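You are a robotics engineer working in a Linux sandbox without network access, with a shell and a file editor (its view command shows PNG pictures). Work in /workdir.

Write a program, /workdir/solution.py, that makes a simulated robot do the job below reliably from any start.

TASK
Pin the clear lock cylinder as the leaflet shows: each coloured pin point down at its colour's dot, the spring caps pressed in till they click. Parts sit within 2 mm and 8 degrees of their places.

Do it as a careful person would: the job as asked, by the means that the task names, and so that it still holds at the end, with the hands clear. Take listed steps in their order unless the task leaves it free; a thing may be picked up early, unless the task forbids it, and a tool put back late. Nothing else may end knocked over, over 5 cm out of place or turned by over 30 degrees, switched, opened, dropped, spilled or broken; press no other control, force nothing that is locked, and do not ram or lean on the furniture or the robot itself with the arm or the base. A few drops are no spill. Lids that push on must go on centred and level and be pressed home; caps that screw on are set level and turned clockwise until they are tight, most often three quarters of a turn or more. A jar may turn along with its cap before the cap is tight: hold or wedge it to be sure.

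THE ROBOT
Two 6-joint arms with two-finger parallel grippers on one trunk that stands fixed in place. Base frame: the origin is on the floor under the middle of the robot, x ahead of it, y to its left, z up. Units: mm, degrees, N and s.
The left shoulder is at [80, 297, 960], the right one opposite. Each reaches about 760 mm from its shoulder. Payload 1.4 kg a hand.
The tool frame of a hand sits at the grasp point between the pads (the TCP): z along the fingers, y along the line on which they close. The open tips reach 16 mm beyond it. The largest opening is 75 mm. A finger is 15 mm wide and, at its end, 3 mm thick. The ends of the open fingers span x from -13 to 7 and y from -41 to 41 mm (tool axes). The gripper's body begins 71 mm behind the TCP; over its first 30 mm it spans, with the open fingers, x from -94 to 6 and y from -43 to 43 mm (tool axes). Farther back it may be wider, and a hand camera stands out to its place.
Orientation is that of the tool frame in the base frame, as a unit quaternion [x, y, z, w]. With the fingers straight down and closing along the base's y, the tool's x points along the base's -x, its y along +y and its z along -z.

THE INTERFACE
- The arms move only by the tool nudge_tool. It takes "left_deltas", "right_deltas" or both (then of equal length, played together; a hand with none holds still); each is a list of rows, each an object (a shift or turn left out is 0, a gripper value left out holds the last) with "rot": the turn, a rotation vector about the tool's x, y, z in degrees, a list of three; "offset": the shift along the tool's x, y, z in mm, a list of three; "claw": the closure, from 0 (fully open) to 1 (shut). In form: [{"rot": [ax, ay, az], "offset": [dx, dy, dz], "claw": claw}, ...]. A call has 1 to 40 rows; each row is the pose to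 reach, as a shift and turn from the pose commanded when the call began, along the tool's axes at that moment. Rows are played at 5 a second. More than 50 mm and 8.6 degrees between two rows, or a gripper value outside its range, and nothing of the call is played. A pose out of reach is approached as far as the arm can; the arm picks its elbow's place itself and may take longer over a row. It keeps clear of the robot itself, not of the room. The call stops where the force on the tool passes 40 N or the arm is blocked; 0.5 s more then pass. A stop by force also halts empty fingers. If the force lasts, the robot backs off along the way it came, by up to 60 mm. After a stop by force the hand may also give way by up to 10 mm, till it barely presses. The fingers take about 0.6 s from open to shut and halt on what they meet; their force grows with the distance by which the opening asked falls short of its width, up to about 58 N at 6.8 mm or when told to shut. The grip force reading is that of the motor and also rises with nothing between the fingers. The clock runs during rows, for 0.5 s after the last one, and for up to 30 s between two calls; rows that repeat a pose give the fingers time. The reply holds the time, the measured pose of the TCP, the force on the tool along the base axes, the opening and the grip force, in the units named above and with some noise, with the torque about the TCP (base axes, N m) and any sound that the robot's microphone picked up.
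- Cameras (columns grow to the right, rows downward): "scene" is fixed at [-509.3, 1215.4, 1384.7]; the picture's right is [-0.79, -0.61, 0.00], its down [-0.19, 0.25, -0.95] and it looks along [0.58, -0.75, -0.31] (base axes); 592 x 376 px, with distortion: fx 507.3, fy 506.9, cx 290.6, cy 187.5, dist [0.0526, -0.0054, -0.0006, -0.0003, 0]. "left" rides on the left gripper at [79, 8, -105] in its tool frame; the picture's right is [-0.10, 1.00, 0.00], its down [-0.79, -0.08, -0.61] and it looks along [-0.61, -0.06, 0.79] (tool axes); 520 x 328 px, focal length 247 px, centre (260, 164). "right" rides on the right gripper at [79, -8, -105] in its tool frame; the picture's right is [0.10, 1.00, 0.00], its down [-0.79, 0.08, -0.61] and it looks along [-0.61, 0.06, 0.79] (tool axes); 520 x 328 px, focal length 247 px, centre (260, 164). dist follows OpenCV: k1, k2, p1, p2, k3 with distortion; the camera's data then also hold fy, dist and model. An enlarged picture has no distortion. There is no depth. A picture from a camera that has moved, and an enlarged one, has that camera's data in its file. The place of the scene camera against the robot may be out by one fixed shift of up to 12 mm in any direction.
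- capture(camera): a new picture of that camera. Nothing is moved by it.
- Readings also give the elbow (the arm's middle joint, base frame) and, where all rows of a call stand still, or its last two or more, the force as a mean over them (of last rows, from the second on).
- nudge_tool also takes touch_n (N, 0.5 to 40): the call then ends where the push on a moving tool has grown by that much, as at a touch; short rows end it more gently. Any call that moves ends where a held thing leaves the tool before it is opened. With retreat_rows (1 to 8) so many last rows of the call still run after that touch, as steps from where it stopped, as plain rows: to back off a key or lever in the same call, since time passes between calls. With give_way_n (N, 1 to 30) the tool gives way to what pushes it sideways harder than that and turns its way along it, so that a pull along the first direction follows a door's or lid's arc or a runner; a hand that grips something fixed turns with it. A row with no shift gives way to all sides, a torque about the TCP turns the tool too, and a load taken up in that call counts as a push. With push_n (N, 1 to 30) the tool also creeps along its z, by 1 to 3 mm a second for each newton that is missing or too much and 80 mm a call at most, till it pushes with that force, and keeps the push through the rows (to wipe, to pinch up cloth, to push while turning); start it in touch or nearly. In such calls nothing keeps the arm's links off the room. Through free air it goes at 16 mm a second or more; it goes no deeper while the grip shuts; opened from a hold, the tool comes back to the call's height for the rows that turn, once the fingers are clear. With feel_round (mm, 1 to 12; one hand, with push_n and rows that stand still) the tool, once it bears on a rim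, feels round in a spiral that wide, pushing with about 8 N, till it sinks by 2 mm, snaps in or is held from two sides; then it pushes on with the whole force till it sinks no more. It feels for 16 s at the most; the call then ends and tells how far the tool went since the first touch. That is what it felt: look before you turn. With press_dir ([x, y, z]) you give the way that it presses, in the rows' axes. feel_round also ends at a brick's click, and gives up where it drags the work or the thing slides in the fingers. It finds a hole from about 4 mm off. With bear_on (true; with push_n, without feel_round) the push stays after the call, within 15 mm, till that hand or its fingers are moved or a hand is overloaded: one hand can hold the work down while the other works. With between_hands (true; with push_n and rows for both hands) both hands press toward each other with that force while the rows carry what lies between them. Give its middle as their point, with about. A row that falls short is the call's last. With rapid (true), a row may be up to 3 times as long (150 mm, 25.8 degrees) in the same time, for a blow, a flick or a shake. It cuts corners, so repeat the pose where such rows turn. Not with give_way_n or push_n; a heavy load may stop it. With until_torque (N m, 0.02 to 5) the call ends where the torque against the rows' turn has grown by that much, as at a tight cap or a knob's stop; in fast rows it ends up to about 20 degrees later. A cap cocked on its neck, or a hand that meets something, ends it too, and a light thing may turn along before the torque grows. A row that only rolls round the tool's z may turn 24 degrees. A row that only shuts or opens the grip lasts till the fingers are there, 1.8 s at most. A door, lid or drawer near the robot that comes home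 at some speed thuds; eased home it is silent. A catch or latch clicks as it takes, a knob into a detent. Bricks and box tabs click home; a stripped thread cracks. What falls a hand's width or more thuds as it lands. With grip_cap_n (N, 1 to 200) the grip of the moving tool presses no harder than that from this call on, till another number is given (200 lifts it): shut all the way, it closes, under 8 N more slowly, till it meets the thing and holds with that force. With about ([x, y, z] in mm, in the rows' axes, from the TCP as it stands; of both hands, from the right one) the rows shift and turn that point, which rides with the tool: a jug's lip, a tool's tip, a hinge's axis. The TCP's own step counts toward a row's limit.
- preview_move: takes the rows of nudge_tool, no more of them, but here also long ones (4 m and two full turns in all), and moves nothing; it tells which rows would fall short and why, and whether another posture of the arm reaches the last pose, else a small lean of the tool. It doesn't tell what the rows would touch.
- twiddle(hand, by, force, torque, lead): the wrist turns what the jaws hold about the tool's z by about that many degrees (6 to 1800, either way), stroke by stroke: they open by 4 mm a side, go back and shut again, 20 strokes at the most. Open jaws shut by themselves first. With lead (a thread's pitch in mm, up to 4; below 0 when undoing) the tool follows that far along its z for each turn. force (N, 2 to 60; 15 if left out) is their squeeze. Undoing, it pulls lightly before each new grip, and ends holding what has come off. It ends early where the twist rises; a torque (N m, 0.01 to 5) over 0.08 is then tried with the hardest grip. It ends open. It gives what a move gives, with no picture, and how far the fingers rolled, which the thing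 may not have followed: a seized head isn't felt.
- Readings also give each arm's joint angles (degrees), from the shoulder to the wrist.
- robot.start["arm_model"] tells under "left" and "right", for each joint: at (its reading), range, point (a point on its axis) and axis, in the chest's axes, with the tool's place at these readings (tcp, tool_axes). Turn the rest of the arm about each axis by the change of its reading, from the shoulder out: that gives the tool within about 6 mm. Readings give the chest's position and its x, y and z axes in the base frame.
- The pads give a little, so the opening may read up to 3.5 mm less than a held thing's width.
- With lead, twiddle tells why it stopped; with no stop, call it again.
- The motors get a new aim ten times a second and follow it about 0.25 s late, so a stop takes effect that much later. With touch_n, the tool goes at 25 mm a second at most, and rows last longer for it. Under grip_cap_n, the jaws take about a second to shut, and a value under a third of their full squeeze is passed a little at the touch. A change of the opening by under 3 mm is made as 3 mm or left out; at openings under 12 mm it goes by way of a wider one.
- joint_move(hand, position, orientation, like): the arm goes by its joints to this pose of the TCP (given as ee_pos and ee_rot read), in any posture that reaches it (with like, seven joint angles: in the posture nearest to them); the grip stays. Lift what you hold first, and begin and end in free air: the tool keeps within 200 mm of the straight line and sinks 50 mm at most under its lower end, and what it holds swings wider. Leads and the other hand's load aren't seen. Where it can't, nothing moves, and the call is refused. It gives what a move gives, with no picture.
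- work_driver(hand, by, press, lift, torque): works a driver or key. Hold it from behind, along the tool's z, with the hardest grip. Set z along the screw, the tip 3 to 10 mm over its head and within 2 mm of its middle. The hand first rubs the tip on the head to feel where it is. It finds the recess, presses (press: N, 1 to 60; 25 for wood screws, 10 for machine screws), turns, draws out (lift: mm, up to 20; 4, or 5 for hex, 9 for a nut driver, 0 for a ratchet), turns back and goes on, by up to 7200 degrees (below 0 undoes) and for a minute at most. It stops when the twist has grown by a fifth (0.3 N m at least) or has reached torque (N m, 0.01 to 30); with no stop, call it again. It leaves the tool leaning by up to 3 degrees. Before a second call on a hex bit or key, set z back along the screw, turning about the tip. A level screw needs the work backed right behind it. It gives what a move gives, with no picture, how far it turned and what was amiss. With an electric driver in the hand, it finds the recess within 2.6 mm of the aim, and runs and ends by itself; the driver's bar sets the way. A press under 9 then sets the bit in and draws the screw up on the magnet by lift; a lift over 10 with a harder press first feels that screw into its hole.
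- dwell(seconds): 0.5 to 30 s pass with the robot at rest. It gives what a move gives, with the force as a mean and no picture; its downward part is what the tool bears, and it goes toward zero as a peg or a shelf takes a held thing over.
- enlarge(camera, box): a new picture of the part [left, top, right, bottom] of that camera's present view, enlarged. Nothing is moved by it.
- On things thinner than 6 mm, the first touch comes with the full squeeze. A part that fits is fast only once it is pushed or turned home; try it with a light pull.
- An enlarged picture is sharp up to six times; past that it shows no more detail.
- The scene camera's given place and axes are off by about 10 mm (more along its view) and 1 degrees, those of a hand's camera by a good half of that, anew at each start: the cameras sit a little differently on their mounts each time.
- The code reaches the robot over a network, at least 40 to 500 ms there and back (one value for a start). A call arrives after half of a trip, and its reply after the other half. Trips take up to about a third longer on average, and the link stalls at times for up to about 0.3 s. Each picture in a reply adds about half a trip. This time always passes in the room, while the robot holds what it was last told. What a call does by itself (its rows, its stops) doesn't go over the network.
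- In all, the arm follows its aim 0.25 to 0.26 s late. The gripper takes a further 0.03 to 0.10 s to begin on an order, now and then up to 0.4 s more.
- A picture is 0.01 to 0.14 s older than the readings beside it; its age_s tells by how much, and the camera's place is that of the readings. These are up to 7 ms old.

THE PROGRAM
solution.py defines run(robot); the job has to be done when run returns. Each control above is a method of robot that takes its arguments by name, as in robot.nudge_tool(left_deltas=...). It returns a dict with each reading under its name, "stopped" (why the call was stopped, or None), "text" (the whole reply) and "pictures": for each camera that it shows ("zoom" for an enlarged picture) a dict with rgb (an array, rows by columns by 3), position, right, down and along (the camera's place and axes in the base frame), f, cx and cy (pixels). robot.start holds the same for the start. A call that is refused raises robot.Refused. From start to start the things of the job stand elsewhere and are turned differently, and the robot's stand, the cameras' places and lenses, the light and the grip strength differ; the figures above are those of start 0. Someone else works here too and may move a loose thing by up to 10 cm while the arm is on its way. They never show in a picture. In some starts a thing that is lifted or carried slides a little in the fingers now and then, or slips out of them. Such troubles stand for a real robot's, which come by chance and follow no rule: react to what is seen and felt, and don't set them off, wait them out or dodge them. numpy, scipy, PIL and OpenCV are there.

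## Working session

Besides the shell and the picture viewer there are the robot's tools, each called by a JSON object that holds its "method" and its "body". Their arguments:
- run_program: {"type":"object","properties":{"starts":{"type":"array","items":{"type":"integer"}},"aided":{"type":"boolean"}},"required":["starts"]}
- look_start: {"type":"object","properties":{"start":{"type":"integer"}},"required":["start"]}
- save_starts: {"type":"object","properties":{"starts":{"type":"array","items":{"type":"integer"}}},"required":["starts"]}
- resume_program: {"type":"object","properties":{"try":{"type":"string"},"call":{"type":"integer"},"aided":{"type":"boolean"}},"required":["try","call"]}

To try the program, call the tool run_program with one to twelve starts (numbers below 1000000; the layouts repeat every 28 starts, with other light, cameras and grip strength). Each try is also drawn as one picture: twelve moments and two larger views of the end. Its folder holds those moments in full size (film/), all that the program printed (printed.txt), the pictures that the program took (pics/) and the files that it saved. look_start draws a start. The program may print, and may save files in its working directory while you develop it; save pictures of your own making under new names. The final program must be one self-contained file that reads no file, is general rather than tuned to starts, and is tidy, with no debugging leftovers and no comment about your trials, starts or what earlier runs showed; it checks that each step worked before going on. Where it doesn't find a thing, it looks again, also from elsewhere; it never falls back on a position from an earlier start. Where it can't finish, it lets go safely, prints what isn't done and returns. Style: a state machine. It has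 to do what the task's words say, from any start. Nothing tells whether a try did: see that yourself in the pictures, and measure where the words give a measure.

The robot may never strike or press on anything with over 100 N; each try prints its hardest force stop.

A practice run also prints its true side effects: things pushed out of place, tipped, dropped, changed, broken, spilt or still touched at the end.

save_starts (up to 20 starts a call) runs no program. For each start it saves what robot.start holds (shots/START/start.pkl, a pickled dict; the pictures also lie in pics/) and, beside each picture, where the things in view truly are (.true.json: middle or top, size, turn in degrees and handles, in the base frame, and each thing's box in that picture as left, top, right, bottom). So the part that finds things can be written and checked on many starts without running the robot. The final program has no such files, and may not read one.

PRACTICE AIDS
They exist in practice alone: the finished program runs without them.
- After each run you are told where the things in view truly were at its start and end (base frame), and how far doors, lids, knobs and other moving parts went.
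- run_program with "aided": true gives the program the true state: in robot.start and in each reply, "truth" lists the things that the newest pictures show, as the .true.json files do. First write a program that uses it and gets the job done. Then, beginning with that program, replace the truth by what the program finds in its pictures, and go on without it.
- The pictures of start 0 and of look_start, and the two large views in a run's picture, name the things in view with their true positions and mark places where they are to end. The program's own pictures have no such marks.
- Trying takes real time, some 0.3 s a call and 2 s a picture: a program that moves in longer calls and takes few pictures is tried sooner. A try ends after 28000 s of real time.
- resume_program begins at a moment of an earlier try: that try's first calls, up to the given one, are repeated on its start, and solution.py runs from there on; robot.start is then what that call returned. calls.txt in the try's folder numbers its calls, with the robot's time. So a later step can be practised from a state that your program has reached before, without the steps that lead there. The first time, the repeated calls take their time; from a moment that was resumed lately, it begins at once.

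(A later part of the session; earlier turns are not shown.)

```bash
cd /workdir && wc -l src/* && cat my/b.sh && cat src/a_base.py src/b_edges.py
```

```text
   202 src/a_base.py
   356 src/b_edges.py
    98 src/c_room.py
   392 src/d_arm.py
   129 src/dev.py
   191 src/e_parts.py
   372 src/f_find.py
   277 src/g_plan.py
   501 src/h_job.py
    31 src/kin0.py
    40 src/x0.py
    82 src/x1.py
  2671 total
#!/bin/bash
# b.sh ex/file.py ... : builds a development solution.py
cd /workdir
( for f in src/[a-h]_*.py src/dev.py "$@"; do cat $f; echo; echo; done ) > solution.py && python3 -m py_compile solution.py
"""Pins the clear teaching lock cylinder: core, key, key pins, driver pins, spring caps.

All places are in the kit's frame: the origin lies on the bench under the middle of the
board, x points away from the robot, y to its left, z up (mm, degrees). Each hand finds
itself in that frame by fitting the kit's fixed edges to its camera's pictures.
"""
import collections
import copy
import functools
import itertools

import cv2
import numpy as np
from scipy.linalg import block_diag
from scipy.spatial.transform import Rotation

# ---------------------------------------------------------------- the kit

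MAT_Z = 11
BOARD = (-160, 140, -300, 340)
BENCH_FRONT, BENCH_HEIGHT = -210, 740
HOLDERS = [(x, y) for x in (-118, -60, 25, 83) for y in (185, 240, 295)]
HOLDER_Z = 19
RACK = [(-122, 118 - 42 * k) for k in range(6)]
RACK_Z = 38
LOCK_X, LOCK_FRONT, LOCK_BACK, LOCK_TOP = -5, -24.1, 104.1, 130.1
LOCK_MIDDLE = np.array([LOCK_X, 40, 0])
BORE_Z, BORE_R = 59, 25.1
CHAMBERS = [85 - 18 * k for k in range(6)]
DOT_X, DOT_Z = -47, 23.1
CRADLE_X, KEY_X = -105, 82
PIN_LENGTH = dict(red=19, yellow=22, green=25, orange=28, blue=31, purple=34)


def block(x, y, half_x, half_y, top, foot=0):
    return (x - half_x, y - half_y, foot, x + half_x, y + half_y, top)


HOLDER_BLOCKS = [block(x, y, 12, 12, HOLDER_Z) for x, y in HOLDERS]
RACK_BLOCK = block(-122, 13, 12, 117, RACK_Z)
POSTS = ([block(CRADLE_X + s * 28.7, y, 3.1, 5, 39) for s in (-1, 1) for y in (-242, -145)]
         + [block(KEY_X + s * 6.3, y, 3, 4, 40) for s in (-1, 1) for y in (-214, -110)])
PLINTH = block(LOCK_X, 40, 49.8, 79.7, 22.3)
TOWER = block(LOCK_X, 40, 13.1, 64.1, LOCK_TOP)

# ---------------------------------------------------------------- geometry

EX, EY, EZ = np.eye(3)
inv = np.linalg.inv


def norm(v):
    return np.linalg.norm(v, axis=-1)


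def unit(v):
    v = np.asarray(v, float)
    return v / np.maximum(norm(v)[..., None], 1e-9)


def turn(vector):
    return cv2.Rodrigues(np.radians(np.asarray(vector, float)))[0]


def turn_of(matrix):
    return np.degrees(Rotation.from_matrix(matrix[:3, :3]).as_rotvec())


def pose(rotation=np.eye(3), at=(0, 0, 0)):
    frame = np.eye(4)
    frame[:3, :3], frame[:3, 3] = rotation, at
    return frame


def twist(six):
    return pose(turn(six[3:]), six[:3])


def shifted(frame, by):
    return pose(at=by) @ frame


def apply(frame, points):
    return np.asarray(points) @ frame[:3, :3].T + frame[:3, 3]


def swing(a, b):
    """The least rotation that takes direction a to direction b."""
    axis = np.cross(a, b)
    return turn(unit(axis) * np.degrees(np.arctan2(norm(axis), np.dot(a, b))))


def angle(a, b):
    return np.degrees(np.arccos(np.clip(np.dot(unit(a), unit(b)), -1, 1)))


def heading(v):
    return np.degrees(np.arctan2(v[1], v[0]))


def between(a, b, share):
    return pose(turn(share * turn_of(b[:3, :3] @ a[:3, :3].T)) @ a[:3, :3],
                a[:3, 3] + share * (b[:3, 3] - a[:3, 3]))


def attitude(azimuth, tilt=0, lean=0):
    """Tool axes: the camera faces the azimuth, the fingers tilt toward it and lean to its left."""
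    return (turn([0, 0, azimuth]) @ turn([lean, 0, 0]) @ np.diag([-1., 1, -1])
            @ turn([0, -tilt, 0]))


def ground(points):
    """The height of board or bench under each point."""
    flat = np.asarray(points)[..., :2]
    return MAT_Z * ((flat > BOARD[::2]) & (flat < BOARD[1::2])).all(-1)


class Lock:
    """The housing stands loose on the mat. Its frame is the kit's, moved as far as it has slid."""

    frame = pose()

    @classmethod
    def slid(cls, x, y, yaw):
        middle = pose(at=LOCK_MIDDLE)
        return cls.frame @ middle @ twist([x, y, 0, 0, 0, yaw]) @ inv(middle)

    @classmethod
    def to_kit(cls, points):
        return apply(cls.frame, points)

    @classmethod
    def from_kit(cls, points):
        return apply(inv(cls.frame), points)


# ---------------------------------------------------------------- arm kinematics

JOINT_LOW = np.array([-140, -85, 21, -85, -84, -114.])
JOINT_HIGH = np.array([140, 114, 170, 85, 84, 114.])
JOINT_AXIS = (2, 1, 1, 1, 2, 0)
JOINT_ZERO = (0, 0, 90, 0, 0, 0)
LINKS = ((0, 0, 0), (20, 0, 0), (0, 0, 264), (245, 0, 60), (74, 0, 0), (0, 0, 0))
FLANGE = pose(turn([0, 90, 0]), (166.3, 0, -44))
LINK_MASS = np.array([0, 1.47, .98, .47, .4, .7])
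LINK_MIDDLE = ((0, 0, 0), (0, 0, 130), (120, 0, 55), (60, 0, 50), (35, 0, 0), (80, 0, 0))


def link_frames(q):
    frame, frames = np.eye(4), []
    for value, axis, zero, link in zip(q, JOINT_AXIS, JOINT_ZERO, LINKS):
        frame = frame @ pose(turn(np.eye(3)[axis] * (value - zero)), link)
        frames.append(frame)
    return np.array(frames)


def forward(q):
    """The tool's pose, seen from the first joint's axis at shoulder height."""
    return link_frames(q)[-1] @ FLANGE


def inverse(tool):
    """Joint angles for one tool pose or a stack of them; NaN where out of reach."""
    flange = tool @ inv(FLANGE)
    wrist, axes = flange[..., :3, 3], flange[..., :3, :3]
    first = np.arctan2(wrist[..., 1], wrist[..., 0])
    cos, sin = np.cos(first)[..., None], np.sin(first)[..., None]
    out = cos * axes[..., 0, :] + sin * axes[..., 1, :]
    side = cos * axes[..., 1, :] - sin * axes[..., 0, :]
    pitch = np.arctan2(-axes[..., 2, 0], out[..., 0])
    reach = norm(wrist[..., :2]) - LINKS[1][0] - LINKS[4][0] * np.cos(pitch)
    rise = wrist[..., 2] + LINKS[4][0] * np.sin(pitch)
    upper, fore = norm(LINKS[2]), norm(LINKS[3])
    with np.errstate(invalid='ignore'):
        bend = np.arccos((reach**2 + rise**2 - upper**2 - fore**2) / (2 * upper * fore))
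    second = np.arctan2(reach, rise) - np.arctan2(fore * np.sin(bend), upper + fore * np.cos(bend))
    third = bend + np.arctan2(LINKS[3][2], LINKS[3][0])
    return np.degrees(np.stack([first, second, third, pitch - second - third + np.pi / 2,
                                np.arcsin(np.clip(side[..., 0], -1, 1)),
                                np.arctan2(-side[..., 2], side[..., 1])], -1))


def joint_room(q):
    """Degrees left to the nearest joint limit; negative where the pose can't be had."""
    return np.nan_to_num(np.minimum(q - JOINT_LOW, JOINT_HIGH - q), nan=-99).min(-1)


def gravity_torque(q):
    frames = link_frames(q)
    middles = np.array([apply(f, m) for f, m in zip(frames, LINK_MIDDLE)])
    return np.array([np.cross(LINK_MASS[i:] @ (middles[i:] - f[:3, 3]), -9.81e-3 * EZ)
                     @ f[:3, JOINT_AXIS[i]] for i, f in enumerate(frames)])


def jacobian(q, point=(0, 0, 0)):
    """Shift of a tool point and turn of the tool for one degree of each joint."""
    frames = link_frames(q)
    axes = frames[np.arange(6), :3, JOINT_AXIS]
    levers = apply(frames[-1] @ FLANGE, point) - frames[:, :3, 3]
    return np.vstack([np.radians(np.cross(axes, levers)).T, axes.T])


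# ---------------------------------------------------------------- pictures and edge fitting


class View:
    """One picture, with the camera's pose and the pixels that the hand hides."""

    def __init__(self, picture, camera=None, hidden=()):
        self.rgb = picture['rgb']
        self.f = picture['f']
        self.centre = np.array([picture['cx'], picture['cy']]) - .5
        self.size = np.array(self.rgb.shape[1::-1])
        self.camera = camera
        self.free = np.ones(self.rgb.shape[:2], np.uint8)
        self.hide(hidden)

    def hide(self, bodies):
        for body in bodies:
            hull = cv2.convexHull(np.clip(self.pixels(body), -2e4, 2e4).astype(np.int32))
            cv2.fillConvexPoly(self.free, hull, 0)

    @property
    def eye(self):
        return self.camera[:3, 3]

    def smooth(self):
        return cv2.GaussianBlur(self.rgb.astype(np.float32), (0, 0), .8)

    def pixels(self, local):
        return local[..., :2] / np.maximum(local[..., 2:], 1) * self.f + self.centre

    def project(self, points):
        return self.pixels((np.asarray(points) - self.eye) @ self.camera[:3, :3])

    def ray(self, pixel):
        flat = (np.asarray(pixel, float) - self.centre) / self.f
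        return unit(np.concatenate([flat, np.ones_like(flat[..., :1])], -1) @ self.camera[:3, :3].T)

    def at_height(self, pixel, z):
        ray = self.ray(pixel)
        return self.eye + ray * ((z - self.eye[2]) / np.minimum(ray[..., 2], -1e-3))[..., None]

    def scale(self, point):
        """Pixels to the millimetre at a point."""
        return self.f / np.maximum((np.asarray(point) - self.eye) @ self.camera[:3, 2], 1)

    def shows(self, pixel, margin=3):
        inside = ((pixel > margin) & (pixel < self.size - 1 - margin)).all(-1)
        index = np.clip(pixel, 0, self.size - 1).astype(int)
        return inside & (self.free[index[..., 1], index[..., 0]] > 0)


def joined(upper, lower):
    """Two pictures put together with their exposures matched, rows and columns swapped."""
    gain = np.sqrt(np.median((upper[-2:] + 1.) / (lower[:2] + 1.)))
    whole = np.clip(np.vstack([upper / gain, lower * gain]), 0, 255).astype(np.uint8)
    return np.ascontiguousarray(whole.swapaxes(0, 1))


def sample(image, pixels):
    pixels = np.asarray(pixels, np.float32)
    flat = pixels.reshape(-1, 2)
    padded = np.resize(flat, (len(flat) // 512 + 1, 512, 2))
    values = cv2.remap(image, padded, None, cv2.INTER_LINEAR, borderMode=cv2.BORDER_REPLICATE)
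    values = values.reshape(-1, *image.shape[2:])[:len(flat)]
    return values.reshape(*pixels.shape[:-1], *image.shape[2:])


def behind(points, eye, boxes):
    """Which points a box (low corner, high corner) hides from the eye."""
    boxes = np.asarray(boxes, float)
    way = (eye - points)[:, None] + 1e-9
    a = (boxes[:, :3] + .3 - points[:, None]) / way
    b = (boxes[:, 3:] - .3 - points[:, None]) / way
    near, far = np.minimum(a, b).max(2), np.maximum(a, b).min(2)
    return ((near < far) & (far > 0) & (near < 1)).any(1)


def behind_rods(points, eye, rods):
    """Which points a rod (middle, axis, half length, radius) hides from the eye."""
    if not len(rods):
        return np.zeros(len(points), bool)
    middle, axis, half, radius = map(np.array, zip(*rods))
    start, way = eye - middle, points - eye
    level, climb = (start * axis).sum(1), way @ axis.T + 1e-9
    a = (way**2).sum(1)[:, None] - climb**2
    b = way @ start.T - climb * level
    root = np.sqrt(np.maximum(b**2 - a * ((start**2).sum(1) - level**2 - radius**2), 0))
    ends = (-half - level) / climb, (half - level) / climb
    near = np.maximum((-b - root) / a, np.minimum(*ends))
    far = np.minimum((root - b) / a, np.maximum(*ends))
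    return ((near < far) & (far > 0) & (near < 1)).any(1)


class Edges:
    """Points on a model's edges: place, tangent, brighter side and the two faces' normals."""

    def __init__(self):
        self.rows = np.zeros((0, 5, 3))

    def add(self, points, tangents, faces, bright=(0, 0, 0)):
        new = np.stack(np.broadcast_arrays(points, unit(tangents), bright, faces[0], faces[-1]), 1)
        self.rows = np.concatenate([self.rows, new])

    def line(self, a, b, count, faces, bright=(0, 0, 0)):
        points = np.linspace(a, b, count + 2)[1:-1]
        self.add(points, np.subtract(b, a), faces, bright)

    def circle(self, middle, radius, normal, count, outside=0):
        a = np.arange(count)[:, None] * 2 * np.pi / count
        u = unit(np.cross(normal, (.3, .5, .8)))
        out = np.cos(a) * u + np.sin(a) * np.cross(normal, u)
        self.add(middle + radius * out, np.cross(normal, out), [normal], outside * out)

    def box(self, box, spacing, outside=0, uprights=0):
        x0, y0, _, x1, y1, z = box
        corners, sides = [(x0, y0), (x1, y0), (x1, y1), (x0, y1)], [-EY, EX, EY, -EX]
        for i in range(4):
            a, b = np.array([*corners[i], z]), np.array([*corners[i - 3], z])
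            self.line(a, b, max(1, int(norm(a - b) / spacing)), [EZ, sides[i]], outside * sides[i])
            if uprights:
                self.line([*corners[i], MAT_Z + 5], a, uprights, [sides[i - 1], sides[i]])

    def facing(self, eye):
        toward = eye - self.rows[:, :1]
        return self.rows[((toward * self.rows[:, 3:]).sum(2) > 0).any(1), :3]


def screened(points, eye, boxes=(*HOLDER_BLOCKS, RACK_BLOCK, *POSTS)):
    """Which points the lock or the board's fixtures hide from the eye."""
    housing = PLINTH, TOWER, block(LOCK_X, 40, 28, 63, 76)
    return behind(points, eye, boxes) | behind(Lock.from_kit(points), Lock.from_kit(eye), housing)


def board_edges():
    edges = Edges()
    edges.box((BOARD[0] + 2, BOARD[2] + 2, 0, BOARD[1] - 2, BOARD[3] - 2, MAT_Z), 12, 1)
    for box in HOLDER_BLOCKS:
        edges.box(box, 8, -1)
    for box in [RACK_BLOCK, *POSTS]:
        edges.box(box, 8, -1, 3)
    for x, y in HOLDERS:
        edges.circle((x, y, HOLDER_Z), 6.3, EZ, 10, 1)
    for x, y in RACK:
        edges.circle((x, y, RACK_Z), 6.2, EZ, 8, 1)
    return edges


def lock_edges():
    edges = Edges()
    edges.box(PLINTH, 12)
    edges.box(TOWER, 6)
    for y in CHAMBERS:
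        edges.circle((DOT_X, y, DOT_Z), 5, EZ, 12, -1)
        edges.circle((LOCK_X, y, LOCK_TOP), 6.45, EZ, 12)
    arc = np.radians(np.arange(5, 65, 9))[:, None]
    for x, side in ((TOWER[0], -EX), (TOWER[3], EX)):
        edges.line((x, LOCK_FRONT, LOCK_TOP - 2), (x, LOCK_BACK, LOCK_TOP - 2), 20, [side])
        out = np.cos(arc) * side + np.sin(arc) * EZ
        for y, end in ((LOCK_FRONT, -EY), (LOCK_BACK, EY)):
            foot, top = np.array([x, y, 92]), np.array([x, y, LOCK_TOP])
            edges.line(foot, top, 7, [end, side])
            edges.line(foot - 1.6 * end, top - 1.6 * end, 7, [-end, side])
            edges.add((LOCK_X, y, BORE_Z) + 34 * out, np.cross(EY, out), [end, out])
            edges.line((LOCK_X, y, 23) + 34 * side, (LOCK_X, y, BORE_Z) + 34 * side, 6, [end])
    for y, end in ((LOCK_FRONT, -EY), (LOCK_BACK, EY)):
        edges.circle((LOCK_X, y, BORE_Z), BORE_R, end, 24)
    return edges


BOARD_EDGES, LOCK_EDGES = board_edges(), lock_edges()


class Trace:
    """A rigid model's edges in one view. place(x) takes them into the camera's frame."""

    STEP = .5

    def __init__(self, view, image, rows, place, x):
        self.view, self.place = view, place
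        frame = place(x)
        at = view.pixels(apply(frame, rows[:, 0]))
        seen = view.shows(at)
        rows, self.at = rows[seen], at[seen]
        self.points = rows[:, 0]
        along = unit(view.pixels(apply(frame, rows[:, 0] + .1 * rows[:, 1])) - self.at)
        self.across, self.along = along[:, ::-1] * (1, -1), along
        bright = view.pixels(apply(frame, rows[:, 0] + .1 * rows[:, 2])) - self.at
        self.sign = np.sign((bright * self.across).sum(1)) * rows[:, 2].any(1)
        self.slopes = np.stack([self.offsets(x + .01 * e) / .01 for e in np.eye(len(x))], 1)
        self.image = image

    def offsets(self, x):
        moved = self.view.pixels(apply(self.place(x), self.points))
        return ((moved - self.at) * self.across).sum(1)

    def contrast(self, reach):
        """Edge strength across each point, from -reach to reach pixels."""
        steps = np.arange(-reach - self.STEP, reach + 1.1 * self.STEP, self.STEP)
        line = self.at[:, None] + self.across[:, None] * steps[:, None]
        values = sum(sample(self.image, line + k * self.along[:, None]) for k in (-1.2, 0, 1.2)) / 3
        strength = norm(values[:, 2:] - values[:, :-2])
        rising = values[:, 2:].max(2) - values[:, :-2].max(2)
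        return strength * np.where(rising * self.sign[:, None] < 0, .1, 1)


def best_guess(contrast, slopes, spread, reach, draws=500):
    """Searches the prior for the step that lays most points on edges."""
    rng = np.random.default_rng(0)
    ridge = np.maximum(contrast - .7 * cv2.blur(contrast, (17, 1)), 0)
    reward = (ridge / (ridge + 5)).astype(np.float32)
    pick = rng.permutation(len(slopes))[:260]
    reward, slopes = reward[pick], slopes[pick]
    root, rows = np.linalg.cholesky(spread), np.arange(len(pick))
    best = np.zeros((1, len(spread)))
    for width in (1, .5, .25, .12):
        tries = best[rng.integers(len(best), size=draws)]
        tries = np.vstack([best, tries + width * rng.normal(size=tries.shape)])
        blurred = cv2.GaussianBlur(reward, (0, 1), max(1, width * reach * .3), sigmaY=.1)
        index = np.rint((tries @ root.T @ slopes.T + reach) / Trace.STEP).astype(int)
        within = (index >= 0) & (index < reward.shape[1])
        score = (blurred[rows, np.clip(index, 0, reward.shape[1] - 1)] * within).mean(1)
        best = tries[np.argsort(.002 * (tries**2).sum(1) - score)[:12]]
    return root @ best[0]


def nearest_edges(contrast, reach):
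    """For each point the offset of its edge and how much that edge counts."""
    steps = np.arange(contrast.shape[1]) * Trace.STEP - reach
    left, middle, right = contrast[:, :-2], contrast[:, 1:-1], contrast[:, 2:]
    merit = np.sqrt(middle) * (middle >= left) * (middle > right) * np.exp(-(steps[1:-1] / reach)**2)
    rows, peak = np.arange(len(contrast)), merit.argmax(1)
    a, b, c = left[rows, peak], middle[rows, peak], right[rows, peak]
    fine = np.clip(.5 * (a - c) / np.minimum(a - 2 * b + c, -1e-6), -1, 1)
    return steps[peak + 1] + Trace.STEP * fine, np.clip((b - 3) / 10, 0, 1) * (merit.max(1) > 0)


def fit_edges(views, outline, place, spread, search=True, slack=.7):
    """Fits a model to edges in the views.

    x is the model's unknown step, with prior covariance spread; place(x, view) is the model's
    pose in the view's camera and outline(eye, x, view) its edges as seen from there.
    Returns x, the information that the pictures gave, and the share of points on edges.
    """
    x, images = np.zeros(len(spread)), [view.smooth() for view in views]

    def trace():
        traces = [Trace(view, image, outline(inv(place(x, view))[:3, 3], x, view),
                        lambda step, view=view: place(step, view), x)
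                  for view, image in zip(views, images)]
        return traces, np.concatenate([t.slopes for t in traces])

    traces, slopes = trace()
    if len(slopes) < 12:
        return x, np.zeros_like(spread), 0.
    doubt = np.percentile(np.sqrt((slopes @ spread * slopes).sum(1)), 80)
    if search and doubt > .8:
        reach = int(np.clip(3 * doubt, 3, 30))
        x = best_guess(np.concatenate([t.contrast(reach) for t in traces]), slopes, spread, reach)
    for reach in (4, 3, 2, 2):
        traces, slopes = trace()
        if len(slopes) < 12:
            return x, np.zeros_like(spread), 0.
        miss, trust = nearest_edges(np.concatenate([t.contrast(reach) for t in traces]), reach)
        step = np.zeros_like(x)
        for _ in range(3):
            left = miss - slopes @ step
            weight = trust / (1 + (left / (.5 * reach * slack))**2)**2 / slack**2
            information = slopes.T @ (slopes * weight[:, None])
            step = np.linalg.solve(information + inv(spread),
                                   slopes.T @ (weight * miss) - inv(spread) @ x)
        x = x + step
    return x, information, float(np.mean(np.sqrt(trust) * (np.abs(left) < 1.2 * slack)))


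def fit_camera(views, camera, spread, rods=(), slip=.3):
    """Corrects a camera's pose by those edges of board and lock that the rods don't hide.

    The lock may have slid by about slip mm. Returns what fit_edges does, and the lock's frame.
    """
    of_lock = [copy.copy(view) for view in views]

    def model(x, view):
        return Lock.slid(*x[6:]) if view in of_lock else pose()

    def place(x, view):
        return inv(camera @ twist(x[:6])) @ model(x, view)

    def outline(eye, x, view):
        rows = (LOCK_EDGES if view in of_lock else BOARD_EDGES).facing(eye)
        rows = rows[view.shows(view.pixels(apply(place(x, view), rows[:, 0])))]
        points, eye = apply(model(x, view), rows[:, 0]), apply(model(x, view), eye)
        return rows[~screened(points, eye) & ~behind_rods(points, eye, rods)]

    sliding = np.diag([slip, slip, slip / 2])**2
    x, both, share = fit_edges(views + of_lock, outline, place, block_diag(spread, sliding))
    information = both[:6, :6] - both[:6, 6:] @ np.linalg.solve(both[6:, 6:] + inv(sliding), both[6:, :6])
    return x[:6], information, share, Lock.slid(*x[6:])


def round_spots(view):
    """Small ellipses in a picture: column, row, long diameter, and whether dark inside."""
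    value = cv2.resize(view.smooth().max(2), None, fx=2, fy=2, interpolation=cv2.INTER_CUBIC)
    found = []
    for level in range(50, 240, 18):
        contours, nesting = cv2.findContours((value > level).astype(np.uint8), cv2.RETR_CCOMP,
                                             cv2.CHAIN_APPROX_NONE)
        for k, contour in enumerate(contours):
            if not 18 < len(contour) < 200:
                continue
            middle, axes, slant = cv2.fitEllipse(contour)
            if not 4 < min(axes) > max(axes) / 4:
                continue
            radii = norm((contour[:, 0] - middle) @ turn([0, 0, slant])[:2, :2] * 2 / axes)
            if np.abs(radii - 1).max() * min(axes) < 2.4:
                found.append((*(np.array(middle) - .5) / 2, max(axes) / 2, nesting[0, k, 3] >= 0))
    found, spots = np.array(found).reshape(-1, 4), []
    while len(found):
        same = norm(found[:, :2] - found[0, :2]) < 2
        if same.sum() > 1:
            spots.append(np.median(found[same], 0))
        found = found[~same]
    return np.array(spots).reshape(-1, 4)


MARKS = np.array([(x, y, HOLDER_Z) for x, y in HOLDERS] + [(x, y, RACK_Z) for x, y in RACK]
                 + [(DOT_X, y, DOT_Z) for y in CHAMBERS], float)
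MARK_IS_HOLE = MARKS[:, 0] != DOT_X


def find_kit(view):
    """The camera's pose from the kit's holes and dots, given only its rough height and slope."""
    spots, guesses = round_spots(view), {}
    alike = (spots[:, 3:] == MARK_IS_HOLE)
    loose = np.diag(1 / np.array([30, 30, 30, 4, 4, 4.])**2)
    for spot, mark in zip(*np.nonzero(alike)):
        start = shifted(view.camera, MARKS[mark] - view.at_height(spots[spot, :2], MARKS[mark, 2]))
        if not 7 < spots[spot, 2] * apply(inv(start), MARKS[mark])[2] / view.f < 18:
            continue
        x = np.zeros(6)
        for reach in (8, 8, 6, 4, 2):
            at, *moved = [view.pixels(apply(inv(start @ twist(x + .01 * e)), MARKS))
                          for e in np.eye(7, 6, -1)]
            i, j = np.nonzero(alike & (norm(spots[:, None, :2] - at) < reach))
            if len(i) < 3:
                break
            slopes = ((np.stack(moved, -1) - at[..., None]) / .01)[j].reshape(-1, 6)
            x = x + np.linalg.solve(slopes.T @ slopes + loose,
                                    slopes.T @ (spots[i, :2] - at[j]).ravel() - loose @ x)
        if len(i) >= 7:
            guesses[tuple(i), tuple(j)] = start @ twist(x)
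    best, best_share = None, .45
    for pairs in sorted(guesses, key=lambda pairs: -len(pairs[0]))[:4]:
        x, _, share, _ = fit_camera([view], guesses[pairs], np.diag([2, 2, 2, .4, .4, .4])**2)
        if share > best_share:
            best, best_share = guesses[pairs] @ twist(x), share
    return best
```

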